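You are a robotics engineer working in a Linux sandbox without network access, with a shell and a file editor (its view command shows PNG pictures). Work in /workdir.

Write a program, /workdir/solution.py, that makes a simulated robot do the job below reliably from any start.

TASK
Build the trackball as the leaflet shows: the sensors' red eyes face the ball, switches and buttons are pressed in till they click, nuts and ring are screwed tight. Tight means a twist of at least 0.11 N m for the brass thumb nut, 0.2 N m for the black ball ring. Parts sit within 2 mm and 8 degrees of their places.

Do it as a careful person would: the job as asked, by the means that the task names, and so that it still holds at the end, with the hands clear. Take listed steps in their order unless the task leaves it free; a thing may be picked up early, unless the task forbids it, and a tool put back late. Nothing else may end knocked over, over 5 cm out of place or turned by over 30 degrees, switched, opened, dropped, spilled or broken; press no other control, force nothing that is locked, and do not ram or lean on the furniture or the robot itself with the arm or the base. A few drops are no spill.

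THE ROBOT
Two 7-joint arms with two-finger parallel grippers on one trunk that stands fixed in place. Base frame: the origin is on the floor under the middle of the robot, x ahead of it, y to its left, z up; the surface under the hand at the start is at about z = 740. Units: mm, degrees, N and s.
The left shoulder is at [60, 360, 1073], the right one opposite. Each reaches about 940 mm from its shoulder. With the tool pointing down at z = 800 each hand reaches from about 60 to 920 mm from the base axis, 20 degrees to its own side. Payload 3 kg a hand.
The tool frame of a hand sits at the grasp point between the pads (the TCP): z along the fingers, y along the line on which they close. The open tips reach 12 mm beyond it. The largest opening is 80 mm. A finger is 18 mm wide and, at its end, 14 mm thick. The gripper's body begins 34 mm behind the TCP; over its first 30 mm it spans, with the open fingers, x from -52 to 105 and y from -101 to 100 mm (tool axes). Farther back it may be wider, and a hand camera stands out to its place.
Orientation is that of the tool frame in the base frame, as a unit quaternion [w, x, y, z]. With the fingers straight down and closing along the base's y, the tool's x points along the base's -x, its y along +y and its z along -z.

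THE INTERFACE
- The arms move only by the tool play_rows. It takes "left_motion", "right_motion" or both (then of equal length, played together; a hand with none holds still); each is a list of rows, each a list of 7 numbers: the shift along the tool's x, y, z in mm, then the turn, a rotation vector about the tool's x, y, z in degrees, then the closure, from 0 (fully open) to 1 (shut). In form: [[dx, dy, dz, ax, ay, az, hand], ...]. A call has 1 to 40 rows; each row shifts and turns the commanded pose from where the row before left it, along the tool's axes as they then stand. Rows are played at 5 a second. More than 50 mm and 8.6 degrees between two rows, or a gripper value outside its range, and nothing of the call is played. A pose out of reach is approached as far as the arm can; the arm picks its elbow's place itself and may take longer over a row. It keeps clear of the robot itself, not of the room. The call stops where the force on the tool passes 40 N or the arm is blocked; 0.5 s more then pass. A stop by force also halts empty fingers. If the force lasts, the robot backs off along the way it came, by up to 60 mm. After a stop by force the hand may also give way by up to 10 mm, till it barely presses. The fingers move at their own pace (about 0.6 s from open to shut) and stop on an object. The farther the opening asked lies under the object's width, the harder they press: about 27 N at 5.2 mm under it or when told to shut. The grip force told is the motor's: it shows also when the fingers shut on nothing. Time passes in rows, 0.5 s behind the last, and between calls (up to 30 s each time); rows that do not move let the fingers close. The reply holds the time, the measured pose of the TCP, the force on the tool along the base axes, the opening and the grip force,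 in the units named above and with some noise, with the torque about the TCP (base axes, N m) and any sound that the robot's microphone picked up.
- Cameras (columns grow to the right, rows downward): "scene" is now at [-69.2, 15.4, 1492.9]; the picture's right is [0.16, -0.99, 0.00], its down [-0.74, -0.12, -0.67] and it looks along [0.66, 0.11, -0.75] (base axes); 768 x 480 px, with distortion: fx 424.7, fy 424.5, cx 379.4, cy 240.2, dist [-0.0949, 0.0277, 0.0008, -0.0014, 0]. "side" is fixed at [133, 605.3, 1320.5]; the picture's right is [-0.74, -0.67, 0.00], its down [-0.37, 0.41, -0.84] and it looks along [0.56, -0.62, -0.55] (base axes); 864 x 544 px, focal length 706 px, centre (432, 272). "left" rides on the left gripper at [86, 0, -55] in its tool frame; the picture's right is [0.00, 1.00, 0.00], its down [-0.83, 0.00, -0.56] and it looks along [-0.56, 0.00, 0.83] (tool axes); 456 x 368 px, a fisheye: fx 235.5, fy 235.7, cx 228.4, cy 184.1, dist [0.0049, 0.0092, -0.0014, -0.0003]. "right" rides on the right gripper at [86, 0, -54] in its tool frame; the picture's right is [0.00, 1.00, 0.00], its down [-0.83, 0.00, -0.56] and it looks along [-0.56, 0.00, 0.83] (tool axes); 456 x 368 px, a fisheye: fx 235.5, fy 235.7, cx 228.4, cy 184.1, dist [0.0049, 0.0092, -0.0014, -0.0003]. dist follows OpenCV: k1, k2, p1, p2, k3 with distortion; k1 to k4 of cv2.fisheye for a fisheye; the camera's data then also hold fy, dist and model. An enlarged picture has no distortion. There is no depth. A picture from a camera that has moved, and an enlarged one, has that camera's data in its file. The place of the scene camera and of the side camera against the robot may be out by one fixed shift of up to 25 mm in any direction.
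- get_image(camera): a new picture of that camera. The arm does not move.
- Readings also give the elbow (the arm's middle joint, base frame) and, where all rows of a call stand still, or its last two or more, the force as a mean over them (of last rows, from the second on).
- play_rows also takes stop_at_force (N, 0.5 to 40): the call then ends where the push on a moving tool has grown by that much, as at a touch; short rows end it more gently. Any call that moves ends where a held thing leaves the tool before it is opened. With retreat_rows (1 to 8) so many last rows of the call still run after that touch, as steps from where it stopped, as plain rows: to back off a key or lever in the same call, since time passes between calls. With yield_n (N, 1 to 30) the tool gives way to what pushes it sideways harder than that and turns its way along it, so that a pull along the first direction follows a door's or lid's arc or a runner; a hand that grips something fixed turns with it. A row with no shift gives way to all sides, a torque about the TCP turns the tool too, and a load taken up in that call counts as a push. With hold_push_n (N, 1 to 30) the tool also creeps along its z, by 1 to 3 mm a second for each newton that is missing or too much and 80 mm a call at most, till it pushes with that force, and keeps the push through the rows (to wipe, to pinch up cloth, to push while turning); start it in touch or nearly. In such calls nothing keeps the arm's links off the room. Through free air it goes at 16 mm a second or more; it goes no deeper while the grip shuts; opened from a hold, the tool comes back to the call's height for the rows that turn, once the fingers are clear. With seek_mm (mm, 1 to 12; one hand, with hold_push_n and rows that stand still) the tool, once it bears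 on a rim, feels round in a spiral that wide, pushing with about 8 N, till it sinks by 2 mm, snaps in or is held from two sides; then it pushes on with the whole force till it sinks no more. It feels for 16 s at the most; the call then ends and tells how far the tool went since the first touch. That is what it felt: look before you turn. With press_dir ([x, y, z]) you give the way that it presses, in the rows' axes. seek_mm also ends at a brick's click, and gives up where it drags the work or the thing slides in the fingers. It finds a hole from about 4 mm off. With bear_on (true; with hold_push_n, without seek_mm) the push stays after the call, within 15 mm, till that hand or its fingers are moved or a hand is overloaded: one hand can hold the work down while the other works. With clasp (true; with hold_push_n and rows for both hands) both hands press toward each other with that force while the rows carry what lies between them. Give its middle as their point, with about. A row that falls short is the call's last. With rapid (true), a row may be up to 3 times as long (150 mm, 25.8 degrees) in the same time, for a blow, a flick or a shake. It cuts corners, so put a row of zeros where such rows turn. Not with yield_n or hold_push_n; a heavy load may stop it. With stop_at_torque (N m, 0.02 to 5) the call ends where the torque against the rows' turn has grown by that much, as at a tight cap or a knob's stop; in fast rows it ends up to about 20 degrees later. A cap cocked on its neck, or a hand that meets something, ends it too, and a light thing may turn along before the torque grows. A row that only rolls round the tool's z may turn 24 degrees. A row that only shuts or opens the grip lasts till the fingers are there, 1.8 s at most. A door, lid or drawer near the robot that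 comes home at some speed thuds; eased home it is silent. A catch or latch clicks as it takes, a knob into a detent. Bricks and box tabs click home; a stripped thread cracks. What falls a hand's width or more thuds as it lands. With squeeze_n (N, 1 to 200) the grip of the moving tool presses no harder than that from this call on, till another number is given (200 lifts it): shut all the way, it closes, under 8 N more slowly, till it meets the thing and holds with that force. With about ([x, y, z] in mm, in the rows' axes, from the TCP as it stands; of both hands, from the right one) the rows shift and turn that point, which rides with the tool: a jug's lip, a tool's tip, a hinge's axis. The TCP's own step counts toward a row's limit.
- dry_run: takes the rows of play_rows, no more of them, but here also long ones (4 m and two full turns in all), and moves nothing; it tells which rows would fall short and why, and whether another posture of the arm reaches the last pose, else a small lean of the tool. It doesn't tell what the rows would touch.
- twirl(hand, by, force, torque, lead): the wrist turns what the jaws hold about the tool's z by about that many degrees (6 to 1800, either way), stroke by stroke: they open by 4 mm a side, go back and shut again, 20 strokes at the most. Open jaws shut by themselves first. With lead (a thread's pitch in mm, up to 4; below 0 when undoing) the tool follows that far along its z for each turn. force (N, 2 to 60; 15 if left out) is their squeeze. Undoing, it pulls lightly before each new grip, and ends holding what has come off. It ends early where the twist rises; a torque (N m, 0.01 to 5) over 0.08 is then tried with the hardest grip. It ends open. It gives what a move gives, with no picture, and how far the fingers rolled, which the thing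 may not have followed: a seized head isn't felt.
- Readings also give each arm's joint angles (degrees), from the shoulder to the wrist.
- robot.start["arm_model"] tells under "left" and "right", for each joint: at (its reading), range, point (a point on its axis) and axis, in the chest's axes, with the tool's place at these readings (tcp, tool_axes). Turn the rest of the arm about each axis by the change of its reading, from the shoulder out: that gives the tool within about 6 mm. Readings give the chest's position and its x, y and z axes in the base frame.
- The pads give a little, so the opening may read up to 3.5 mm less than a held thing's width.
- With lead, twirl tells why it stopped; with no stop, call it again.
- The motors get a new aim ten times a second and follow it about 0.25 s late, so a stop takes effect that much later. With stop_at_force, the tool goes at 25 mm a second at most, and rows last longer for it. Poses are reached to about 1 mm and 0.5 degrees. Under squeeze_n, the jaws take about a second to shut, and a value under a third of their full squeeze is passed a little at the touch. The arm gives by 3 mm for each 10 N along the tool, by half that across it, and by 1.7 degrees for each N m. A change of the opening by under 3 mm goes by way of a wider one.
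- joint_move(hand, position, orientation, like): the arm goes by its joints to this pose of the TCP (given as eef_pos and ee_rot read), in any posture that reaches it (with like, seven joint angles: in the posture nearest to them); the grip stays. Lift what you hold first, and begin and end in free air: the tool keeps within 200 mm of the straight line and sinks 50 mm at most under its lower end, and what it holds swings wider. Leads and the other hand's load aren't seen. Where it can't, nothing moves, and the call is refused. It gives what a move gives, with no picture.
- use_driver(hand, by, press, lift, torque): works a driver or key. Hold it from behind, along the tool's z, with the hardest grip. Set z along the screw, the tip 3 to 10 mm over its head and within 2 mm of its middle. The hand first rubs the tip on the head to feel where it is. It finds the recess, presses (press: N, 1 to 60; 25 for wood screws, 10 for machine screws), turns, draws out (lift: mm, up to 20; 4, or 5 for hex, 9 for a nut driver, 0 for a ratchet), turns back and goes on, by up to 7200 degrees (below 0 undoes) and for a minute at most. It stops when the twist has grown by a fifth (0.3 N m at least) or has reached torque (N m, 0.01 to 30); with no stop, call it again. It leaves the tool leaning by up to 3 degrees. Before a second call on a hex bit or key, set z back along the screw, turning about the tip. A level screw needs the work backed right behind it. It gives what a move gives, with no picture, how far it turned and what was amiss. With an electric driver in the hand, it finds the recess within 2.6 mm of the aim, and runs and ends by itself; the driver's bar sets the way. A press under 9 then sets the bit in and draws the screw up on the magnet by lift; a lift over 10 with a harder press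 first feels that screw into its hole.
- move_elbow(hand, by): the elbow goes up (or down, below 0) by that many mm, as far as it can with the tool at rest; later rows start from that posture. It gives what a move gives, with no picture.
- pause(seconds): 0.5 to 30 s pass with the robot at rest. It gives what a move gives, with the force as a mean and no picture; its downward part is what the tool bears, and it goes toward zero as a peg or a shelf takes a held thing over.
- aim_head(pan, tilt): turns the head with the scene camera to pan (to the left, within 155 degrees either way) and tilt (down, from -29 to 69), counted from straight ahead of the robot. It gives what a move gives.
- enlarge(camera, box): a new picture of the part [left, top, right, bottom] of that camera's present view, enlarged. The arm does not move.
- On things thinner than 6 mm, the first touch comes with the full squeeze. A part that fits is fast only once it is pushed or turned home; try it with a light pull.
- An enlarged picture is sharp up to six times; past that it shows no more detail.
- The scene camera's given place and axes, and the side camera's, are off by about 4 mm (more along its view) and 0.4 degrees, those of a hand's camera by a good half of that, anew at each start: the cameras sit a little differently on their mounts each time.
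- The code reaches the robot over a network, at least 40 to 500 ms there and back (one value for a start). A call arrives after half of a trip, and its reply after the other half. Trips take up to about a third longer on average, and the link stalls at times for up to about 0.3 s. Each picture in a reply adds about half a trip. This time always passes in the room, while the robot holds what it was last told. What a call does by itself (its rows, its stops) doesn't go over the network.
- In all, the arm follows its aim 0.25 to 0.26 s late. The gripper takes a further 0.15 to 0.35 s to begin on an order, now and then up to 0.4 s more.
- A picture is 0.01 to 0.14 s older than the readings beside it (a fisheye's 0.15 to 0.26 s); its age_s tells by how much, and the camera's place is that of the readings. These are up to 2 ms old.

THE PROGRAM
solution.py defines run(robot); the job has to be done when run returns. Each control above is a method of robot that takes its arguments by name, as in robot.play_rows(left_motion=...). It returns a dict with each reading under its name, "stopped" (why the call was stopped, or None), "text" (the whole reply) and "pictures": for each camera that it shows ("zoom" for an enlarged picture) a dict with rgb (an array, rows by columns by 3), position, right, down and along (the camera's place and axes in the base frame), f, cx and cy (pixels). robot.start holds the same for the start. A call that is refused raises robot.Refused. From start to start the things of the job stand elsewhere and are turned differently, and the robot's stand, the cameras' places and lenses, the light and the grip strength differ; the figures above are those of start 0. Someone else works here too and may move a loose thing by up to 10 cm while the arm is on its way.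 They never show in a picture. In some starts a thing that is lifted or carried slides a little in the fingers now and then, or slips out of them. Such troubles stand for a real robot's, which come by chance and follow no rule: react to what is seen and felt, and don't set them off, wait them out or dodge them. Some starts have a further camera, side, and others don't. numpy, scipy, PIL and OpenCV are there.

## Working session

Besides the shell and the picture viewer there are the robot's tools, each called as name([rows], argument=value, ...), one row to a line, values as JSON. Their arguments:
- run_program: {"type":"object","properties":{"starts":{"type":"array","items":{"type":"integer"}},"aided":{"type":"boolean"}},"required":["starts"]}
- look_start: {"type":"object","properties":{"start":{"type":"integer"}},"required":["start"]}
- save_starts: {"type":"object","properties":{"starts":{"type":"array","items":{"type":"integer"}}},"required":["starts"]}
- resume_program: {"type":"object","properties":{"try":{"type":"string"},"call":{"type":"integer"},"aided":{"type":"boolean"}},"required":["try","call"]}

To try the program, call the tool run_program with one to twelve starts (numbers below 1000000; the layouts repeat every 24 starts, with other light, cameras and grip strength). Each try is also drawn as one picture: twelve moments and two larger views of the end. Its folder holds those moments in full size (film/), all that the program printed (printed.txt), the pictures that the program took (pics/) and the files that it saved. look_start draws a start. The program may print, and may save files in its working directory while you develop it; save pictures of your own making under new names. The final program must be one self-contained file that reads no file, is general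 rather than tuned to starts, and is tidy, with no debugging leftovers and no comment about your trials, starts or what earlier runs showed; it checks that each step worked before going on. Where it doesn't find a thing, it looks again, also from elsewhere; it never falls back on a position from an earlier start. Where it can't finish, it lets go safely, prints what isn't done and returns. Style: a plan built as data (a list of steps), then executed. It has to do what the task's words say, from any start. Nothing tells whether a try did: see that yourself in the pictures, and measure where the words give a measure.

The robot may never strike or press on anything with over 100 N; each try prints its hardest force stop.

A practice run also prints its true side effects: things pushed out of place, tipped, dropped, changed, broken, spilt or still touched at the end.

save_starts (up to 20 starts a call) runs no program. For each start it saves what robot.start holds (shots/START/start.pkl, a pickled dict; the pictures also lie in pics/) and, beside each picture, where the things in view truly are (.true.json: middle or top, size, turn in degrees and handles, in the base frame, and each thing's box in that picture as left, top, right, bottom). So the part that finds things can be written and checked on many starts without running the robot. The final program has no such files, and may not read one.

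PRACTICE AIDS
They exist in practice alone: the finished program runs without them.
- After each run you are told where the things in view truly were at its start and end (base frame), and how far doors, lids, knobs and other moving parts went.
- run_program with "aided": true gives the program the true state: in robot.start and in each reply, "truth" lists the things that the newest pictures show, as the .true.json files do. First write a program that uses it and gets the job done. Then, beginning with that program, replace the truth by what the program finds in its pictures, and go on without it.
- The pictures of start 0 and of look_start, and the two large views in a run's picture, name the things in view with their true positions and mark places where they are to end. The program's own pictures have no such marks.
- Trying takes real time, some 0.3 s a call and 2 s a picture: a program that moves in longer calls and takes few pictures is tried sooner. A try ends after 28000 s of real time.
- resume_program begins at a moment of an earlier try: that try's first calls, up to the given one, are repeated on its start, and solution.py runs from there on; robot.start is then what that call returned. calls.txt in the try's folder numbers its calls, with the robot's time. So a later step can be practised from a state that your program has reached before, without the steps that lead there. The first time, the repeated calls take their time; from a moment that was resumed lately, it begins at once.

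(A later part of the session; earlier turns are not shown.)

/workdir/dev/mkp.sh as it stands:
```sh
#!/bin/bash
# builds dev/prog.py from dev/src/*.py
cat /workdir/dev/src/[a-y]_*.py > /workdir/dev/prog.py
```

```bash
cd /workdir/dev; sh mkp.sh; sed -n 1,520p prog.py
```

```text
"""Builds the trackball with two arms, guided by the cameras on the hands.

Units are mm, degrees, N and N m; a pose is a 4 x 4 matrix. The file reads from the bottom up:
PLAN lists the steps of the leaflet, Assembler carries them out, Planner chooses grips and paths,
Bench keeps track of where things are, Hand drives one arm, and the functions at the top measure
poses by fitting the outlines of simple solid models to pictures.
"""
import copy
from collections import Counter
from contextlib import contextmanager
from dataclasses import dataclass
from functools import lru_cache
from itertools import chain, islice, product

import cv2
import numpy as np
from numpy.linalg import inv, norm
from scipy.spatial import ConvexHull
from scipy.spatial.transform import Rotation


# ---------------------------------------------------------------- frames

X, Y, Z = np.eye(3)


def frame(rotation=np.eye(3), origin=(0, 0, 0)):
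    pose = np.eye(4)
    pose[:3, :3], pose[:3, 3] = rotation, origin
    return pose


def shift(x=0, y=0, z=0):
    return frame(origin=(x, y, z))


def turn(axis, degrees=1):
    return frame(cv2.Rodrigues(np.radians(np.asarray(axis, float) * degrees))[0])


def about(point, motion):
    """The motion, carried out about a point instead of the origin."""
    return shift(*point) @ motion @ shift(*-point)


def moved(pose, points):
    return points @ np.swapaxes(pose[..., :3, :3], -1, -2) + pose[..., None, :3, 3]


def rotation_vector(pose):
    return Rotation.from_matrix(pose[..., :3, :3]).as_rotvec(degrees=True)


def angle(a, b):
    return np.degrees(np.arctan2(norm(np.cross(a, b), axis=-1), np.sum(a * b, -1)))


def swing(a, b):
    """The shortest turn that takes direction a to direction b."""
    return turn(unit(np.cross(a, b)), angle(a, b))


def heading(vector):
    return np.degrees(np.arctan2(vector[..., 1], vector[..., 0]))


def unit(vector):
    return vector / max(norm(vector), 1e-9)


def wrap(degrees):
    return (degrees + 180) % 360 - 180


def spins(step, span=360):
    return [turn(Z, a) for a in np.arange(0, span, step)]


# ---------------------------------------------------------------- solid models

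def box(x0, x1, y0, y1, z0, z1):
    return np.array([(x, y, z) for x in (x0, x1) for y in (y0, y1) for z in (z0, z1)], float)


def lathe(*profile, sides=24):
    a = np.arange(sides) * 2 * np.pi / sides
    return np.vstack([np.c_[r * np.cos(a), r * np.sin(a), np.full(sides, z)] for r, z in profile])


def disc(radius, z, x=0, y=0):
    return lathe((radius, z - 0.1), (radius, z), sides=32 if radius > 10 else 16) + (x, y, 0)


def sphere(radius, count=300):
    z = np.linspace(-1, 1, count)
    a = np.arange(count) * np.pi * (3 - np.sqrt(5))
    return radius * np.c_[np.sqrt(1 - z * z) * np.cos(a), np.sqrt(1 - z * z) * np.sin(a), z]


def slab(half_x, half_y, radius, z0, z1):
    corners = lathe((radius, z0), (radius, z1), sides=16 if radius > 2 else 4)
    spread = box(radius - half_x, half_x - radius, radius - half_y, half_y - radius, 0, 0)[::2]
    points = (corners[:, None] + spread).reshape(-1, 3)
    return points[ConvexHull(points).vertices]


# How a solid differs from what lies round it: weights on log R, G and B, of which the best counts.
LIGHT, DARK = (0.4, 0.4, 0.2), (-0.2, -0.6, -0.2)
TONES = {
    "light": [LIGHT, (1, 0, 0), (1, 0, 0)],
    "groove": [LIGHT, (1, 0, 0), (1, 0, 0)],
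    "raised": [LIGHT] * 3,
    "dark": [DARK] * 3,
    "hole": [DARK] * 3,
    "gap": [(-1.5, 2, -0.5), LIGHT, LIGHT],
    "green": [(-1.2, 1.2, 0)] * 3,
    "blue": [(-0.3, -0.7, 1)] * 3,
    "teal": [(-1, 0.2, 0.8)] * 3,
    "red": [(1, -0.7, -0.3)] * 3,
    "yellow": [(0.7, 0.3, -1)] * 3,
    "glossy": [(0.7, 0.3, -1), (-0.1, -0.3, -0.1), (0.16, 0.16, 0.08)],
    "grey": [(1, -1.4, 0.4), (0.16, 0.16, 0.08), (-0.16, -0.16, -0.08)],
    "black": [(1.5, -2, 0.5), DARK, DARK],
    "white": [LIGHT, (0.8, 0.8, 0.4), (1, -1.4, 0.4)],
    "unseen": [(0, 0, 0)] * 3,
}


class Shape:
    """Convex solids, each given as its corner points and a tone."""

    def __init__(self, solids):
        faces = [np.unique(ConvexHull(points).equations.round(4), axis=0) for points, _ in solids]
        self.points = np.vstack([points for points, _ in solids])
        self.planes = np.vstack(faces)
        self.point_counts = [len(points) for points, _ in solids]
        self.plane_counts = [len(planes) for planes in faces]
        self.tones = [tone for _, tone in solids]
        self.up = Z

    def at(self, pose):
        other = copy.copy(self)
        normals = self.planes[:, :3] @ pose[:3, :3].T
        other.planes = np.c_[normals, self.planes[:, 3] - normals @ pose[:3, 3]]
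        other.points, other.up = moved(pose, self.points), pose[:3, :3] @ self.up
        return other

    def plus(self, others):
        total = copy.copy(self)
        for other in others:
            total.points = np.vstack([total.points, other.points])
            total.planes = np.vstack([total.planes, other.planes])
            total.point_counts = total.point_counts + other.point_counts
            total.plane_counts = total.plane_counts + other.plane_counts
            total.tones = total.tones + other.tones
        return total

    def solids(self):
        """The corner points and the planes of each solid."""
        return zip(np.split(self.points, np.cumsum(self.point_counts)[:-1]),
                   np.split(self.planes, np.cumsum(self.plane_counts)[:-1]))

    def skin(self, spacing):
        """Points spread over the surface."""
        found = [self.points]
        for points, planes in self.solids():
            lines = [np.linspace(a, b, int((b - a) / spacing) + 2) for a, b in zip(points.min(0), points.max(0))]
            cloud = np.stack(np.meshgrid(*lines), -1).reshape(-1, 3)
            outside = (cloud @ planes[:, :3].T + planes[:, 3]).max(1)
            found.append(cloud[(outside < 0.1) & (outside > -0.6 * spacing)])
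        return np.vstack(found)

    def first_hit(self, origin, rays):
        """For each ray the solid that it meets first (-1 for none) and how far along."""
        slope = (self.planes[:, :3] @ rays.T).astype(np.float32) + 1e-12
        reach = -(self.planes[:, :3] @ origin + self.planes[:, 3]).astype(np.float32)[:, None] / slope
        starts = np.cumsum([0] + self.plane_counts[:-1])
        enter = np.maximum.reduceat(np.where(slope < 0, reach, 0), starts)
        leave = np.minimum.reduceat(np.where(slope > 0, reach, np.inf), starts)
        enter[enter >= leave] = np.inf
        distance = enter.min(0)
        return np.where(np.isfinite(distance), enter.argmin(0), -1), distance


def gripper(opening, inner=None):
    """The gripper in its tool frame, fingers first. With inner, the pads fill the way that they close."""
    near = (opening if inner is None else inner) / 2 + 0.1
    half, fingers = opening / 2, []
    tip = [(x * side, z) for x, z in ((8.6, -5.6), (8.6, 8.1), (7.55, 10.55), (5.1, 11.6)) for side in (1, -1)]
    arm = ((8.1, -5.6), (15.8, -5.6), (17.3, -25), (29.4, -25), (17.3, -35), (29.4, -35))
    for side in (1, -1):
        fingers += [(np.array([(x, side * y, z) for x, z in tip for y in (near, half + 9.6)]), "dark"),
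                    (np.array([(x, side * (half + y), z) for x, z in tip for y in (9.6, 14.4)]), "unseen"),
                    (np.array([(x, side * (half + y), z) for y, z in arm for x in (8.6, -8.6)]), "unseen")]
    return Shape(fingers)


PALM = Shape([(box(-24, 24, -101, 101, -100, -35), "unseen")])
HAND_BODY = PALM.plus([Shape([
    (box(-52, -24, -17, 17, -82, -44), "unseen"),
    (np.array([(x, y, z) for x, z in ((24, -50), (87, -46), (105, -72), (24, -95)) for y in (-14, 14)]), "unseen"),
    (lathe((50, -100), (60, -260), sides=12), "unseen")])])


def roller_cradles(height, tone):
    walls = [box(-9.9, 9.9, 17.6, 18.9, 0, height), box(7.65, 9.9, 11.5, 18.9, 0, height),
             box(-9.9, -7.65, 11.5, 18.9, 0, height), box(-9.9, 9.9, 11.5, 18.9, 0, 3.2)]
    return Shape([(wall * (1, side, 1), tone) for wall in walls for side in (1, -1)])


def wheel_fork(height, tone):
    return Shape([(box(-5.4, 5.4, 6 * side, 14 * side, 0, height), tone) for side in (1, -1)])


def round_ball(bearing, radius):
    """A frame on the chassis at this bearing and distance from the ball's axis, its x pointing outward."""
    return shift(26) @ turn(Z, bearing) @ shift(radius)


# The chassis, from the middle of its plate's top, with x toward the ball.
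PLATE_HEIGHT = 12.4
STUDS = [(-67, 0), (66, 38), (66, -38)]
SOCKETS = [(-34, 30), (-34, -30)]
POST = Shape([(lathe((4.5, 0), (4.5, 22), sides=16), "dark"),
              (lathe((2.5, 22), (2.5, 31.5), (1.5, 32.5), sides=12), "grey")])
CHASSIS = Shape([(slab(78.7, 50.7, 9.2, -9.6, 0), "dark"), (slab(22, 45, 2, 0, 0.3) + (-32, 0, 0), "green")]).plus(
    [Shape([(box(-7.3, 7.3, -12.25, 12.25, 0, 5.8), "raised")]).at(shift(*place)) for place in SOCKETS]
    + [Shape([(box(-6.45, 6.45, -11.35, 11.35, 0, 8.7), "raised")]).at(round_ball(a, 36.9)) for a in (60, -60)]
    + [roller_cradles(11.4, "raised").at(round_ball(a, 20.5)) for a in (0, 120, 240)]
    + [wheel_fork(20.2, "raised").at(shift(-34))]
    + [POST.at(shift(*place)) for place in STUDS])

# The work board, from the point on its mat under the wheel's holder.
TABLE_HEIGHT, MAT_THICKNESS = 740, 7
ON_ITS_SIDE = turn(X, 90)
RACKS = {"roller": [shift(x, 0, 11.8) @ ON_ITS_SIDE for x in (-68, -116, -164)],
         "wheel": [shift(0, 0, 15.8) @ ON_ITS_SIDE]}
HOLDERS = Shape([(slab(42, 18, 5, 0, 9.6) + (-95, 87, 0), "dark"), (slab(20, 20, 5, 0, 7.7) + (1, 87, 0), "dark")]).plus(
    [roller_cradles(10.6, "dark").at(shift(rack[0, 3])) for rack in RACKS["roller"]] + [wheel_fork(19.4, "dark")])
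MAT = Shape([(slab(250, 280, 8, -MAT_THICKNESS, 0) + (40, -118, 0), "unseen")])
RIMS = Shape([(box(-205, 285, y - 3.5, y + 3.5, 0, 4.5), "unseen") for y in (158.5, -394.5)])
LEAFLET = Shape([(np.array([(x, y, z) for x, z in ((93, 0), (237, 260), (290, 260), (290, 0)) for y in (-330, 94)]),
                  "unseen")])
BOARD = HOLDERS.plus([MAT, RIMS, LEAFLET])


# ---------------------------------------------------------------- the parts

DOWN = turn(Y, 180)
HALF_TURNS = [np.eye(4), turn(Z, 180), turn(X, 180), turn(Y, 180)]


def tilts(step, most):
    """Turns that point z evenly in all directions up to this far from upright."""
    counts = {a: max(1, round(360 * np.sin(np.radians(a)) / step)) for a in np.arange(0, most + 1, step)}
    return [spin @ turn(X, a) for a, count in counts.items() for spin in spins(360 / count)]


@dataclass(frozen=True, eq=False)
class Grip:
    pose: np.ndarray       # the tool's axes at the point of the part that lies between the pads
    width: float
    depth: float = 8       # how far beyond the TCP that point lies
    fitting: bool = True   # whether the part can be fitted in this grip
    lean: float = 180      # how far the tool may swing about the line on which it closes
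    cost: float = 0


@dataclass(frozen=True, eq=False)
class Kind:
    """A kind of part. Its frame lies in its middle, or in the top of the cover."""
    name: str
    count: int
    shape: Shape
    grips: list
    attitudes: list    # the orientations to try when looking for it
    rests: list        # its directions that may point up when it is set down, the fitted one first
    same: list         # turns that make no difference
    colour: tuple = () # if it has a clear one: the range of hue, the least saturation and brightness
    is_round: bool = True

    @property
    def radius(self):
        return norm(self.shape.points, axis=1).max()

    def coloured(self, hsv):
        """The pixels that have the part's colour."""
        low, high, palest, darkest = self.colour
        return ((hsv[..., 0] - low) % 360 < high - low) & (hsv[..., 1] > palest) & (hsv[..., 2] > darkest)

    def tilt(self, pose):
        """How far the part is from the attitude in which it is fitted."""
        return 0 if self.name == "ball" else abs(angle(pose[:3, 2], Z) - angle(self.rests[0], Z))

    def squared(self, pose):
        """The same pose, with a round part rolled so that its y points as high as it can."""
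        if self.name == "ball":
            return shift(*pose[:3, 3])
        return pose @ turn(Z, heading(pose[2]) - 90) if self.is_round else pose

    def nearest(self, seat, pose):
        """Of all poses in which the part sits in a seat, the one nearest to this pose."""
        if self.name == "ball":
            return frame(pose[:3, :3], seat[:3, 3])
        twins = [seat @ twin for twin in self.same]
        if self.is_round:
            twins = [frame((swing(pose[:3, 2], twin[:3, 2]) @ pose)[:3, :3], seat[:3, 3]) for twin in twins]
        return min(twins, key=lambda twin: norm(rotation_vector(inv(twin) @ pose)))


def block_grips(height, across_x, across_y):
    square = [Grip(shift(z=z) @ turn(Z, yaw) @ DOWN, width, fitting=z > 0, cost=cost)
              for z in (height, -2) for yaw, width, cost in ((90, across_x, 0), (0, across_y, 12))]
    width = lambda yaw: across_x * abs(np.sin(np.radians(yaw))) + across_y * np.cos(np.radians(yaw))
    return square + [Grip(turn(Z, yaw) @ DOWN, width(yaw), fitting=False, cost=40) for yaw in (-60, -30, 30, 60)]


UPRIGHT = [np.eye(4)]
BLOCK_RESTS = [Z, X, -X, Y, -Y, -Z]
BLOCK_ATTITUDES = ([spin @ rest for rest in (np.eye(4), turn(X, 90), turn(Y, 90)) for spin in spins(10, 180)]
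                   + [tilt @ spin for tilt in tilts(22.5, 90)[1:] for spin in spins(22.5, 180)])

ROLLER = Kind(
    "roller", 3,
    Shape([(lathe((5, -11.2), (5, 11.2)), "grey")]
          + [(lathe((6.7, 11.2), (7, 11.5), (7, 15.6), (6.7, 15.9)) * (1, 1, end), "grey") for end in (1, -1)]
          + [(disc(5.85, 16) * (1, 1, end), "red") for end in (1, -1)]),
    [Grip(turn(X, 90) @ turn(Z, 90), 10, 7, lean=0)],
    [spin @ ON_ITS_SIDE for spin in spins(10, 180)] + tilts(15, 75), [Y], HALF_TURNS[::2])
WHEEL = Kind(
    "wheel", 1,
    Shape([(lathe((13, -4.5), (14, -3.5), (14, 3.5), (13, 4.5), sides=32), "grey"),
           (lathe((2.5, -10.8), (2.5, 10.8), sides=12), "grey"), (disc(9.5, 4.6), "white"), (disc(9.5, -4.5), "white")]),
    [Grip(shift(y=10) @ turn(X, 90), 9, lean=0), Grip(turn(X, 90) @ turn(Z, 90), 28, fitting=False)],
    ROLLER.attitudes, [Y], HALF_TURNS[::2])
SENSOR = Kind(
    "sensor", 2,
    Shape([(slab(8.9, 3.9, 0.35, -10.1, 10.1), "blue"),
           (np.array([(x, y, z) for x, y in ((-4, 2.6), (4, 2.6), (0, -3)) for z in (10.1, 10.2)]), "light"),
           (moved(shift(0, -3.9, 3.6) @ turn(X, 90), lathe((3.8, 0), (3.8, 0.45), sides=16)), "red")]),
    block_grips(7.5, 18, 8), BLOCK_ATTITUDES, BLOCK_RESTS, UPRIGHT, (203, 250, 0.36, 40), is_round=False)
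SWITCH = Kind(
    "switch", 2,
    Shape([(slab(9.8, 4.8, 0.3, -7.2, 7.1), "teal"), (box(-2.4, 2.4, -1.4, 1.4, 7.1, 8.6), "light"),
           (box(-7, 7, -3, 3, -8.5, -7.2), "unseen")]),
    block_grips(3, 20, 10), BLOCK_ATTITUDES, BLOCK_RESTS, HALF_TURNS[:2], (172, 200, 0.42, 115), is_round=False)
COVER = Kind(
    "cover", 1,
    Shape([(slab(79.1, 51.1, 9.1, -23.4, 0), "white"), (lathe((24.5, 0), (24.5, 3.3), sides=32) + (26, 0, 0), "unseen"),
           (disc(22.7, 3.4, 26), "hole"), (box(-48.45, -19.55, -6, 6, 0, 0.1), "hole"),
           (box(-72, 72, -44, 44, -25.5, -23.4), "unseen")]
          + [(disc(2.95, 0.1, *place), "hole") for place in STUDS]
          + [(disc(12.15, 0.1, *place), "hole") for place in SOCKETS]),
    [Grip(shift(26, y, -3) @ DOWN, 30, lean=12) for y in (35.8, -35.8)], spins(5), [Z], UPRIGHT, is_round=False)
NUT = Kind(
    "nut", 3,
    Shape([(lathe((5.8, -9.1), (5.8, -3)), "yellow"), (lathe((5.8, -3), (8.9, -0.9), (8.9, 7.9), (5.2, 9)), "yellow")]),
    [Grip(shift(z=3.5) @ DOWN, 17.8)], tilts(15, 180), [Z, Y, -Z], UPRIGHT, (25, 85, 0.22, 35))
BALL = Kind(
    "ball", 1, Shape([(sphere(21.85), "glossy")]), [Grip(DOWN, 44, 6)], UPRIGHT, [Z], UPRIGHT, (25, 70, 0.45, 90))
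RING = Kind(
    "ring", 1,
    Shape([(lathe((29.4, -5), (29.4, 3.2), sides=48), "black"), (disc(20.8, 3.3), "gap")]),
    [Grip(DOWN, 58.5, 9.5, lean=36)], tilts(12, 36), [Z], UPRIGHT)
BUTTON = Kind(
    "button", 2,
    Shape([(lathe((10, -8.7), (11.65, -7), (11.65, -1.5)), "red"),
           (lathe((13.55, -1.5), (13.85, -1.2), (13.85, 7.25), (12.5, 8.8), sides=32), "red"), (disc(10.2, 8.9), "groove")]),
    [Grip(shift(z=3.5) @ DOWN, 27.8)], tilts(15, 180), [Z, Y, -Z], UPRIGHT, (-20, 18, 0.4, 70))
KINDS = [COVER, BALL, RING, BUTTON, SENSOR, SWITCH, NUT, WHEEL, ROLLER]


# ---------------------------------------------------------------- measuring in pictures

class View:
    """A picture without distortion, with its camera's pose and the gripper that blocks part of it."""

    def __init__(self, rgb, pose, focal, centre, blockers=()):
        self.rgb, self.pose, self.focal, self.centre = rgb, pose, focal, np.asarray(centre, float)
        self.blockers = list(blockers)
        self.origin = pose[:3, 3]
        self.size = np.array(rgb.shape[1::-1])
        self.smooth = cv2.GaussianBlur(rgb.astype(np.float32), (0, 0), 0.8) + 20

    def local(self, points):
        return (points - self.origin) @ self.pose[:3, :3]

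    def project(self, points):
        local = self.local(points)
        return self.focal * local[..., :2] / np.maximum(local[..., 2:], 1) + self.centre

    def rays(self, pixels):
        return np.c_[(pixels - self.centre) / self.focal, np.ones(len(pixels))] @ self.pose[:3, :3].T

    def at_height(self, pixels, z):
        rays = self.rays(pixels)
        return self.origin + rays * (z - self.origin[2]) / rays[:, 2:]

    def scale(self, points):
        """Pixels per mm at these points."""
        return self.focal / np.maximum(self.local(points)[..., 2], 1)

    def shows(self, pixels, border=4):
        return np.all((pixels > border) & (pixels < self.size - 1 - border), -1)

    def sample(self, pixels):
        pixels = pixels.astype(np.float32)
        return cv2.remap(self.smooth, pixels[..., 0], pixels[..., 1], cv2.INTER_LINEAR,
                         borderMode=cv2.BORDER_REPLICATE)

    def standing_out(self, zone):
        """The pixels of a plain zone that differ in colour or clearly in brightness from most of those round them."""
        if not zone.any():
            return zone
        plain = np.where(zone[..., None], self.rgb, np.median(self.rgb[zone], axis=0))
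        ratio = np.log(self.smooth / (cv2.medianBlur(plain.clip(0, 255).astype(np.uint8), 61) + 20.0))
        return zone & ((np.ptp(ratio, axis=2) > 0.11) | (abs(ratio.mean(2)) > 0.3))

    def matrix(self):
        """From directions in the base frame to homogeneous pixels."""
        return np.vstack([np.c_[self.focal * np.eye(2), self.centre], Z]) @ self.pose[:3, :3].T

    def silhouette(self, shapes, grown=0):
        """The pixels that these shapes cover, grown by some pixels."""
        mask = np.zeros(self.rgb.shape[:2], np.uint8)
        for shape in shapes:
            for points, _ in shape.solids():
                cv2.fillConvexPoly(mask, cv2.convexHull(self.project(points).astype(np.int32)), 1)
        return cv2.dilate(mask, np.ones((2 * grown + 1,) * 2)) > 0


def mosaic(tiles):
    """Joins pictures taken from one place into one that looks straight down. Returns it and its valid pixels."""
    origin, zoom = tiles[0].origin, 1.2
    rgb, valid = np.zeros((840, 1100, 3), np.float32), np.zeros((840, 1100), bool)
    layout = (frame((turn(Z, 90) @ DOWN)[:3, :3], origin), zoom * (origin[2] - TABLE_HEIGHT),
              (550, zoom * (980 - origin[0])), tiles[0].blockers)
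    blank = View(rgb, *layout)
    for tile in tiles:
        layers = np.dstack([tile.rgb, ~tile.silhouette(tile.blockers, 8)]).astype(np.float32)
        layers = cv2.warpPerspective(layers, blank.matrix() @ inv(tile.matrix()), blank.size)
        shown = layers[..., 3] > 0.99
        shared = shown & valid
        gain = np.median((rgb[shared] + 1) / (layers[shared][:, :3] + 1)) if shared.any() else 1
        rgb[shown & ~valid] = gain * layers[shown & ~valid][:, :3]
        valid |= shown
    rgb[~valid] = np.median(rgb[valid], axis=0)
    return View(rgb, *layout), valid


def blobs(mask, radius):
    """The pixels at which a mask has spots of about this radius, each with a score of up to 1."""
    inner, outer = (cv2.GaussianBlur(mask.astype(np.float32), (0, 0), k * radius) for k in (0.45, 1.3))
    score = (inner - 1.6 * outer) / 0.5
    peaks = (score > 0.2) & (score == cv2.dilate(score, np.ones((int(radius) | 1,) * 2)))
    return np.argwhere(peaks)[:, ::-1], score[peaks]


def outline(view, shape, scenery, spacing, clipped=True):
    """Points on the visible outlines of a shape's solids, with their normals in the picture and tones."""
    points, normals, owners = [], [], []
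    for index, (solid, _) in enumerate(shape.solids()):
        if shape.tones[index] == "unseen" or view.local(solid)[:, 2].min() < 10:
            continue
        pixels = view.project(solid)
        ring = cv2.convexHull(pixels.astype(np.float32), returnPoints=False)[:, 0]
        ring = np.append(ring, ring[0])
        sides = np.diff(pixels[ring], axis=0)
        lengths = np.hypot(*sides.T) + 1e-9
        ends = np.cumsum(lengths)
        along = np.arange(spacing / 2, ends[-1], spacing)
        side = np.searchsorted(ends, along)
        rest = ((ends[side] - along) / lengths[side])[:, None]
        points.append(solid[ring[side]] * rest + solid[ring[side + 1]] * (1 - rest))
        normals.append(sides[side, ::-1] * (1, -1) / lengths[side, None])
        owners.append(np.full(len(side), index))
    if not points:
        return np.zeros((0, 3)), np.zeros((0, 2)), np.zeros(0, str)
    points, normals, owners = np.vstack(points), np.vstack(normals), np.concatenate(owners)
    if clipped:
        keep = view.shows(view.project(points))
        points, normals, owners = points[keep], normals[keep], owners[keep]
    pixels, scale = view.project(points), view.scale(points)
    everything = shape.plus(scenery)
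    tones = np.array(everything.tones + ["nothing"])
    inner, _ = everything.first_hit(view.origin, view.rays(pixels - normals * 0.1 * scale[:, None]))
    outer, depth = everything.first_hit(view.origin, view.rays(pixels + normals * (1 + scale[:, None] / 3)))
    drop = depth - view.focal / scale
    keep = (inner == owners) & (tones[outer] != tones[owners]) & (drop > np.where(tones[owners] == "raised", 2, -4))
    wall = np.sum((view.project(points - shape.up) - pixels) * normals, 1) < -0.1 * scale
    keep &= ~(wall & np.isin(tones[owners], ("hole", "gap")))
    return points[keep], normals[keep], tones[owners[keep]]


def find_edges(view, pixels, normals, tones, reach):
    """How far along each normal the matching edge lies, in pixels, and whether there is one."""
    steps = np.arange(-np.ceil(reach) - 3, np.ceil(reach) + 3.5)
    line = pixels[:, None] + steps[:, None] * normals[:, None]
    across = 1.5 * normals[:, None, ::-1] * (1, -1)
    colours = (view.sample(line - across) + view.sample(line) + view.sample(line + across)) / 3
    weights = np.array([TONES[tone] for tone in tones], np.float32).transpose(0, 2, 1)
    drop = (np.log(colours[:, 1:-3] / colours[:, 3:-1]) @ weights).max(2)
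    here = drop[:, 1:-1]
    peaks = np.where((here >= drop[:, :-2]) & (here > drop[:, 2:]), here, 0)
    best = np.argmax(peaks * np.exp(-0.8 * (steps[3:-3] / reach) ** 2), 1)
    near = colours[np.arange(len(best))[:, None], best[:, None] + np.arange(7)]
    slope = (((near[:, :-2] - near[:, 2:]) / near[:, 3:4]) @ weights).max(2).clip(1e-4) ** 3
    offset = steps[3:-3][best] + slope @ np.arange(-2, 3) / slope.sum(1)
    return offset, peaks[np.arange(len(best)), best] > 0.05


@dataclass
class Fit:
    pose: np.ndarray
    matched: int
    total: int

    @property
    def quality(self):
        return self.matched / (self.total + 4)
```

```bash
cd /workdir/dev; sed -n 520,960p prog.py
```

```text
        return self.matched / (self.total + 4)

    @property
    def merit(self):
        return self.matched - 0.55 * self.total


LEVEL = (10, 10, 0.1, 0.02, 0.02, 3)    # the doubt about the pose of a thing that lies flat at a known height


def refine(views, shape, pose, doubt, reaches, scenery=(), axes=np.eye(3), spacing=7):
    """Moves a pose till the shape's outlines lie on the edges in the views.

    doubt holds how far the pose may be out: three shifts and three turns, along the given axes.
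    reaches holds, for each round, how far in mm an edge is looked for. Besides the pose, the fit
    allows for outlines that look a little fat, and for a small drift of all views but the last.
    """
    drifts = np.repeat([0.003 * norm(view.origin - pose[:3, 3]) for view in views[:-1]] + [0.01], 2)
    stiffness = np.diag(1 / np.square([*doubt[:3], *np.radians(doubt[3:]), 0.08, *drifts]))
    state = np.zeros(len(stiffness))
    matched = total = 0
    for reach in reaches:
        placed, seen, total = shape.at(pose), [], 0
        for index, view in enumerate(views):
            points, normals, tones = outline(view, placed, [*view.blockers, *scenery], spacing)
            total += len(points)
            if len(points):
                slack = np.zeros((len(points), len(state) - 6))
                slack[:, 0], slack[:, 1 + 2 * index:3 + 2 * index] = 1, normals
                scale = np.median(view.scale(points))
                pixels = view.project(points) + normals * scale * (slack @ state[6:])[:, None]
                offset, found = find_edges(view, pixels, normals, tones, max(reach * scale, 2.5))
                edges = pixels + offset[:, None] * normals
                seen.append((view, scale, *(a[found] for a in (moved(inv(pose), points), normals, edges, slack))))
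        for softness in (0.5, 0.3, 0.2):
            matrix, vector, matched = stiffness.copy(), -stiffness @ state, 0
            for view, scale, local, normals, edges, slack in seen:
                points = moved(pose, local)
                pixels = view.project(points)
                misfit = np.sum((edges - pixels) * normals, 1) / view.scale(points) - slack @ state[6:]
                inward = -np.sum(normals * (pixels - view.centre), 1) / view.focal
                push = np.c_[normals, inward] @ view.pose[:3, :3].T
                slopes = np.c_[push @ axes, np.cross(points - pose[:3, 3], push) @ axes, slack]
                trust = 1 / (1 + (misfit / max(softness * reach, 0.15, 0.5 / scale)) ** 2) ** 2
                trust *= min(scale, 6) ** 2 * 40 / (len(points) + 20)
                matrix += (slopes.T * trust) @ slopes
                vector += (slopes.T * trust) @ misfit
                matched += np.sum(abs(misfit) < 0.2 + 0.8 / scale)
            step = np.linalg.solve(matrix, vector)
            state += step
            pose = shift(*axes @ step[:3]) @ about(pose[:3, 3], turn(axes @ np.degrees(step[3:6]))) @ pose
    return Fit(pose, int(matched), total)


def grid(centre, spans, step):
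    lines = [c + step * np.arange(-(span // step), span // step + 1) for c, span in zip(centre, spans)]
    return np.stack(np.meshgrid(*lines), -1).reshape(-1, 3)


def edge_maps(view, zoom, corner, size):
    """A function that tells, for a tone and one of 16 directions, where a shrunk picture has such edges."""
    small = cv2.resize(view.smooth, None, fx=zoom, fy=zoom, interpolation=cv2.INTER_AREA)
    small = cv2.warpAffine(small, np.c_[np.eye(2), -corner], tuple(size), borderMode=cv2.BORDER_REPLICATE)
    slopes = np.stack([cv2.Sobel(np.log(small), cv2.CV_32F, dx, 1 - dx, scale=0.25) for dx in (1, 0)])

    @lru_cache(maxsize=None)
    def edge_map(tone, direction):
        dx, dy = slopes @ np.array(sorted(set(TONES[tone])), np.float32).T
        strength = np.hypot(dx, dy) + 1e-6
        cosine = -(dx * np.cos(direction * np.pi / 8) + dy * np.sin(direction * np.pi / 8)) / strength
        response = (cosine.clip(0) ** 6 * np.tanh(strength / 0.25)).max(2).astype(np.float32)
        return (response + cv2.dilate(response, np.ones((3, 3)))) / 2

    return edge_map


def search(views, shape, turns, centres, step, overhead=False):
    """Yields, for one likely place after the other, a pose of a shape in each of these orientations, the best first."""
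    radius, anchor = norm(shape.points, axis=1).max(), centres.mean(0)
    scores = np.zeros((len(turns), len(centres)), np.float32)
    for view in views:
        if overhead:
            anchor[:2] = view.origin[:2]
        zoom = 1 / (view.scale(anchor) * step)
        spacing = min(radius / 9, 2 * step) * view.scale(anchor)
        margin = int(2 * radius / step) + 4
        spots = np.round((view.project(centres) + 0.5) * zoom - 0.5).astype(int)
        low = spots.min(0)
        columns, rows = np.ptp(spots, axis=0) + 1
        edge_map = edge_maps(view, zoom, low - margin, np.array([columns, rows]) + 2 * margin)
        for score, rotation in zip(scores, turns):
            points, normals, tones = outline(view, shape.at(shift(*anchor) @ rotation), [], spacing, False)
            points, normals, tones = (a[tones != "groove"] for a in (points, normals, tones))
            offsets = np.round((view.project(points) - view.project(anchor)) * zoom).astype(int) + margin
            directions = np.round(heading(normals) / 22.5).astype(int) % 16
            votes = np.zeros((rows, columns), np.float32)
            for (x, y), tone, direction in zip(offsets.clip(0, 2 * margin), tones, directions):
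                votes += edge_map(tone, direction)[y:y + rows, x:x + columns]
            score += votes[spots[:, 1] - low[1], spots[:, 0] - low[0]] / (len(points) + 4)
    while True:
        poses = [shift(*centres[scores[i].argmax()]) @ turns[i] for i in np.argsort(-scores.max(1))]
        yield poses
        scores[:, norm(centres - poses[0][:3, 3], axis=1) < radius] = 0


def find_level(views, shape, turns, centres, reaches):
    """The best fit of a large shape that lies level. It is looked for in each view, as one may not show it."""
    poses = []
    for view in views:
        shown = centres[view.shows(view.project(centres), 40)]
        for found in islice(search([view], shape, turns, shown, 4, overhead=True), 2 if len(shown) else 0):
            near = shown[norm(shown - found[0][:3, 3], axis=1) < 40]
            poses += found[:2] + next(search([view], shape, turns, near, 4))[:2]
    return max((refine(views, shape, pose, LEVEL, reaches) for pose in poses), key=lambda fit: fit.quality)


def recognise(views, kind, guess, span, scenery=()):
    """The best pose of a part of this kind within span of a guess, whichever way it lies."""
    step = max(1.3, kind.radius / 30, 1.2 / max(view.scale(guess) for view in views))
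    fit_from = lambda pose, reaches: refine(views, kind.shape, pose, (5, 5, 5, 12, 12, 12), reaches, scenery)
    poses = next(search(views, kind.shape, kind.attitudes, grid(guess, (span, span, 10), step), step))
    poses = poses[:3] + [pose for pose in poses[3:] if kind.tilt(pose) < 35][:1] + [
        pose for pose in poses[3:] if 35 < kind.tilt(pose) < 100][:1]
    best = max((fit_from(pose, (2 * step, 1.5 * step, step, 0.6)) for pose in poses), key=lambda fit: fit.merit)
    if kind.attitudes is BLOCK_ATTITUDES:
        best = max((fit_from(best.pose @ flip, (1.2, 0.6)) for flip in HALF_TURNS), key=lambda fit: fit.merit)
    return best


# ---------------------------------------------------------------- one arm

class Setback(Exception):
    """Something did not go as planned; the message tells what was seen or felt."""


def tool_yaw(pose):
    upright = pose @ DOWN
    return np.degrees(np.arctan2(upright[..., 1, 0] - upright[..., 0, 1], upright[..., 0, 0] + upright[..., 1, 1]))


def tool_tilt(pose):
    return angle(pose[..., :3, 2], -Z)


class Hand:
    """An arm with its gripper and the camera on it."""
    WINDING = 150    # how far the wrist is wound either way from the middle of its range

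    def __init__(self, robot, side):
        self.robot, self.side = robot, side
        self.sign = 1 if side == "left" else -1
        self.shoulder = np.array([60, 360 * self.sign, 1073])
        self.reply, self.lens = robot.start, robot.start["pictures"][side]
        axes = Rotation.from_matrix(np.c_[self.lens["right"], self.lens["down"], self.lens["along"]])
        self.mount = inv(self.pose) @ frame(axes.as_matrix(), self.lens["position"])
        self.calibrated = self.clicked = False
        self.bias = 0    # how far the work lies off the robot's middle toward this hand's side
        self.aim, self.opening = self.pose, self.width
        self.load = self.hold = None    # the thing in the fingers and its pose in the tool frame

    @property
    def pose(self):
        w, *vector = self.reply[f"{self.side}_ee_rot"]
        return frame(Rotation.from_quat([*vector, w]).as_matrix(), self.reply[f"{self.side}_eef_pos"])

    @property
    def width(self):
        return float(np.clip(self.reply[f"{self.side}_width"], 0, 80))

    def middle_yaw(self, pose):
        return heading(pose[..., :3, 3] - self.shoulder) - 45 * self.sign

    def winding(self, pose):
        return wrap(tool_yaw(pose) - self.middle_yaw(pose))

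    def posture(self, pose):
        """The distance from shoulder to wrist and, with the elbow up, how far the wrist is bent down."""
        along = pose[..., :3, 2]
        outward = (pose[..., :3, 3] - self.shoulder) * (1, 1, 0)
        outward /= norm(outward, axis=-1, keepdims=True)
        lean = np.arctan2(np.sum(along * outward, -1), -along[..., 2])
        wrist = (pose[..., :3, 3] - 207 * along - self.shoulder
                 - 88 * (np.cos(lean)[..., None] * outward + np.sin(lean)[..., None] * Z))
        stretch = norm(wrist, axis=-1)
        inner = np.arccos(((393 ** 2 + stretch ** 2 - 327 ** 2) / (2 * 393 * stretch)).clip(-1, 1))
        return stretch, 78 + np.degrees(np.arcsin(wrist[..., 2] / stretch) - inner - lean)

    def covers(self, points, margin=0):
        """Whether points lie short of where the other hand waits and near the work; on the right stands a wall."""
        aside = points[..., 1] * self.sign
        return (aside > max(self.bias, 0) - 200 + margin) & (aside < self.bias + 440 + 40 * self.sign - margin)

    def reaches(self, pose):
        stretch, bend = self.posture(pose)
        return ((stretch > 260) & (stretch < 705) & (bend > -20) & (abs(self.winding(pose)) <= self.WINDING)
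                & self.covers(pose[..., :3, 3]))

    def berth(self):
        """Where the hand waits: edge on, out of the other's way and never far to the side of the work."""
        return shift(560, self.sign * (400 + min(self.bias, 0)), 960) @ turn(Z, -90 * self.sign) @ DOWN

    def parked(self):
        return norm((self.aim - self.berth())[:3, 3]) < 10

    def swivel(self):
        """How far the elbow has swung to a side, in mm."""
        across = unit(np.cross(Z, (self.pose @ shift(z=-207))[:3, 3] - self.shoulder))
        return abs((self.reply[f"{self.side}_elbow"] - self.shoulder) @ across)

    def raise_elbow(self):
        if self.swivel() > 130:
            self.reply = self.robot.move_elbow(hand=self.side, by=150)
            self.aim = self.pose

    def path(self, start, end, step=40, sweep=7):
        """The poses from start to end, with the wrist going round the way that its range allows."""
        a, b = (np.r_[pose[:3, 3], rotation_vector(swing(-Z, pose[:3, 2])), self.middle_yaw(pose) + self.winding(pose)]
                for pose in (start, end))
        count = int(max(norm((b - a)[:3]) / step, norm((b - a)[3:]) / sweep)) + 1
        return [shift(*v[:3]) @ turn(v[3:6]) @ turn(Z, v[6]) @ DOWN for v in np.linspace(a, b, count + 1)[1:]]

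    def rows(self, poses):
        changes = inv([self.aim, *poses[:-1]]) @ poses
        return np.c_[changes[:, :3, 3], rotation_vector(changes), np.full(len(poses), 1 - self.opening / 80)].tolist()

    def play(self, rows, aim, **options):
        """Plays rows that lead to an aim. Returns why they were stopped, if they were."""
        for first in range(0, len(rows), 40):
            self.reply = self.robot.play_rows(**{f"{self.side}_motion": rows[first:first + 40]}, **options)
            self.aim = self.pose
            self.clicked |= "snap" in self.reply["text"]
            if self.reply["stopped"]:
                return self.reply["stopped"]
        miss = inv(aim) @ self.pose
        if max(*abs(miss[:3, 3]), *abs(rotation_vector(miss))) < 2.5:
            self.aim = aim @ shift(*0.65 * miss[:3, 3]) @ turn(rotation_vector(miss), 0.65)
        return None

    def move(self, *goals, step=40, rest=0, **options):
        poses = [pose for start, end in zip([self.aim, *goals], goals) for pose in self.path(start, end, step)]
        return self.play(self.rows(poses + poses[-1:] * rest), goals[-1], **options)

    def go(self, *goals, **options):
        """A move on which nothing should be met."""
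        for way in (goals, goals[-1:]):
            stop = self.move(*way, **options)
            if stop:
                raise Setback(f"the {self.side} hand was stopped: {stop}")
            miss = inv(goals[-1]) @ self.pose
            if max(norm(miss[:3, 3]), norm(rotation_vector(miss))) < 3:
                return
        raise Setback(f"the {self.side} hand fell short of its aim")

    def settle(self, goal):
        """Takes out, in small steps, what a move has left over."""
        for _ in range(3):
            self.aim = self.pose
            if norm((self.aim - goal)[:3, 3]) < 1 or self.move(goal, stop_at_force=4):
                return

    def lift(self, height, **options):
        self.go(shift(z=min(height, 6)) @ self.aim, shift(z=min(height, 16)) @ self.aim, shift(z=height) @ self.aim,
                **options)

    def roll(self, degrees, rate=22.5, **options):
        """Turns about the tool's z, clockwise from above."""
        count = int(abs(degrees) / rate) + 1
        rows = [[0, 0, 0, 0, 0, float(degrees / count), 1 - self.opening / 80]] * count
        return self.play(rows, self.aim @ turn(Z, degrees), **options)

    def set_fingers(self, opening, squeeze=200):
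        """Shuts or opens the fingers; farther than asked if they would stay clamped on something wider."""
        for _ in range(4):
            self.opening = float(min(opening, 80))
            self.play([[0, 0, 0, 0, 0, 0, 1 - self.opening / 80]], self.aim, squeeze_n=squeeze)
            if opening == 0 or self.reply[f"{self.side}_grasp_force"] < 3 or self.width < self.opening:
                return
            opening = self.width + 4
        raise Setback(f"the {self.side} fingers do not come free")

    def let_go(self, slack):
        self.load = self.hold = None
        self.set_fingers(self.width + slack)

    def can_follow(self, goals):
        """Asks the robot whether the arm can follow a way, which the simple test of range can't tell for a steep lean."""
        poses = [pose for start, end in zip([self.aim, *goals], goals) for pose in self.path(start, end, 80, 20)]
        reply = self.robot.dry_run(**{f"{self.side}_motion": self.rows(poses)[:40]})
        return "fall short" not in reply["text"]

    def look(self, point, radius):
        """An enlarged picture of what lies within a radius of a point."""
        camera, lens = self.pose @ self.mount, self.lens
        local, size = (point - camera[:3, 3]) @ camera[:3, :3], np.array(lens["rgb"].shape[1::-1])
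        half = np.clip(lens["f"] * np.arctan(radius / norm(local)), 40, 130) * size / size[0]
        middle = (lens["cx"], lens["cy"]) + lens["f"] * np.radians(angle(local, Z)) * unit(local[:2])
        middle = middle.clip(half, size - half)
        corners = [int(value) for value in (*middle - half, *middle + half)]
        picture = self.robot.enlarge(camera=self.side, box=corners)["pictures"]["zoom"]
        blockers = [gripper(self.width).plus([PALM]).at(self.pose)]
        return View(picture["rgb"], camera, picture["f"], (picture["cx"] - 0.5, picture["cy"] - 0.5), blockers)

    def calibrate(self):
        """Finds how the camera truly sits, from where it sees its own open fingers."""
        seen, mount = self.look(self.pose[:3, 3], 57), self.mount
        fit = refine([View(seen.rgb, mount, seen.focal, seen.centre)], gripper(self.width).at(inv(mount)), mount,
                     (2.5, 2.5, 5, 0.15, 0.15, 0.2), (6, 4, 3, 2, 1, 0.6, 0.6), axes=mount[:3, :3], spacing=4)
        if fit.quality > 0.6:
            self.mount, self.calibrated = mount @ inv(fit.pose) @ mount, True


# ---------------------------------------------------------------- where things are

class Relief:
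    """The height of everything on the table, on a grid of 1 mm."""
    CORNER, SIZE = np.array([150, -750]), np.array([1000, 1500])

    def __init__(self, shapes, clutter=0):
        self.heights = np.full(self.SIZE, TABLE_HEIGHT, np.float32)
        self.clutter, self.widened = clutter, {}
        for shape in shapes:
            for points, planes in shape.solids():
                corners = self.cells(points)
                low, high = corners.min(0), corners.max(0) + 1
                inside = np.zeros(high - low, np.uint8)
                cv2.fillConvexPoly(inside, cv2.convexHull((corners - low)[:, ::-1].astype(np.int32)), 1)
                x, y = np.nonzero(inside) + (low + self.CORNER)[:, None]
                top = np.full(len(x), points[:, 2].max())
                for a, b, c, d in planes[planes[:, 2] > 0.2]:
                    top = np.minimum(top, -(a * x + b * y + d) / c)
                cells = tuple((x, y) - self.CORNER[:, None])
                self.heights[cells] = np.maximum(self.heights[cells], top)

    def cells(self, points):
        return np.round(points[..., :2] - self.CORNER).astype(int).clip(0, self.SIZE - 1)

    def under(self, points, margin=0):
        """The greatest height within a margin of each point. Wide margins also take in the clutter."""
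        if margin not in self.widened:
            heights = np.maximum(self.heights, self.clutter) if margin >= 10 else self.heights
            form = cv2.MORPH_ELLIPSE if margin < 7 else cv2.MORPH_RECT
            self.widened[margin] = cv2.dilate(heights, cv2.getStructuringElement(form, (2 * margin + 1,) * 2))
        cells = self.cells(points)
        return self.widened[margin][cells[..., 0], cells[..., 1]]

    def room(self, poses, points, margin):
        """For each pose, how far the points that ride with it stay above the relief."""
        points = moved(np.asarray(poses), points)
        return (points[..., 2] - self.under(points, margin)).min(-1)


SURE = 0.6    # the score above which a guess is trusted till its turn comes


@dataclass(eq=False)
class Thing:
    """A loose part, or what may be one. Till it is measured from near by, only its place is known."""
    kind: Kind
    pose: np.ndarray
    score: float = 1
    measured: bool = False

    @property
    def place(self):
        return self.pose[:3, 3]

    def shape(self):
        if self.measured or not self.kind.colour:
            return self.kind.shape.at(self.pose)
        return Shape([(lathe((self.kind.radius + 2, -10), (self.kind.radius + 2, self.kind.radius)) + self.place,
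                       "unseen")])


class Bench:
    """The board, the chassis with the parts fitted so far, the loose parts and the clutter round them."""
    MAT_COLOUR = np.array([122, 160, 146], np.float32)
    PLATE = TABLE_HEIGHT + MAT_THICKNESS + PLATE_HEIGHT

    def __init__(self):
        self.board = self.chassis = None
        self.seated = {}     # for each step whose part is in place, its pose on the chassis
        self.loose = []      # as many things of each kind as are still to be fitted
        self.leads = []      # further guesses, the likeliest first
        self.doubted = []    # places where a close look found nothing
        self.clutter = np.zeros(Relief.SIZE, np.float32)

    def assembly(self, without=None):
        return CHASSIS.plus([step.kind.shape.at(pose) for step, pose in self.seated.items() if step is not without])

    def shapes(self, without=None):
        """All that stands on the table but one thing, or but the part of one step."""
        return ([BOARD.at(self.board), self.assembly(without).at(self.chassis)]
                + [thing.shape() for thing in self.loose if thing is not without])

    def relief(self, without=None):
        return Relief(self.shapes(without), self.clutter)

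    def scenery(self, thing):
        """What is known well enough to count as hiding parts of a thing."""
        return [HOLDERS.plus([RIMS]).at(self.board), self.assembly().at(self.chassis),
                *(other.shape() for other in self.neighbours(thing) if other.measured)]

    def neighbours(self, thing):
        gap = lambda other: norm(other.place - thing.place) - other.kind.radius - thing.kind.radius
        return sorted((other for other in self.loose if other is not thing and gap(other) < 25), key=gap)

    def seat(self, step):
        return self.chassis @ step.seat

    def fitted(self, *kinds):
        return [step.kind.shape.at(self.seat(step)) for step in self.seated if step.kind in kinds]

    def on_chassis(self, point):
        return all(abs(inv(self.chassis) @ (*point, 1))[:2] < (79, 51))

    def has_room(self, thing, place):
        """Whether a thing can be at a place: not on the spot of one that is known, nor deep inside the work."""
        known = [other.place for other in self.loose if other.measured] + [
            self.seat(step)[:3, 3] for step in self.seated if step.kind is thing.kind]
        floor = Relief([self.assembly().at(self.chassis)]).under(place) - 0.7 * thing.kind.radius
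        return place[2] > floor and all(norm(other - place) > 6 for other in known)

    def fits(self, step, pose, high=0):
        """Whether a part in this pose sits in a step's seat, or up to so high above it."""
        seat = step.kind.nearest(self.seat(step), pose)
        off = (pose - seat)[:3, 3]
        return norm(off - Z * np.clip(off[2], 0, high)) < 1.9 and norm(rotation_vector(inv(seat) @ pose)) < 6.5

    def unseat(self, step):
        """Counts a part as loose again and as lying about its seat."""
        del self.seated[step]
        self.loose.append(Thing(step.kind, self.seat(step), SURE))

    def lose(self, kind, point):
        """Counts a part as having fallen from a point."""
        height = self.relief().under(point) + 0.4 * kind.radius
        self.loose.append(Thing(kind, shift(*point[:2], height) @ kind.attitudes[0], SURE))

    def missing(self, kind):
        return kind.count - sum(step.kind is kind for step in self.seated)
```

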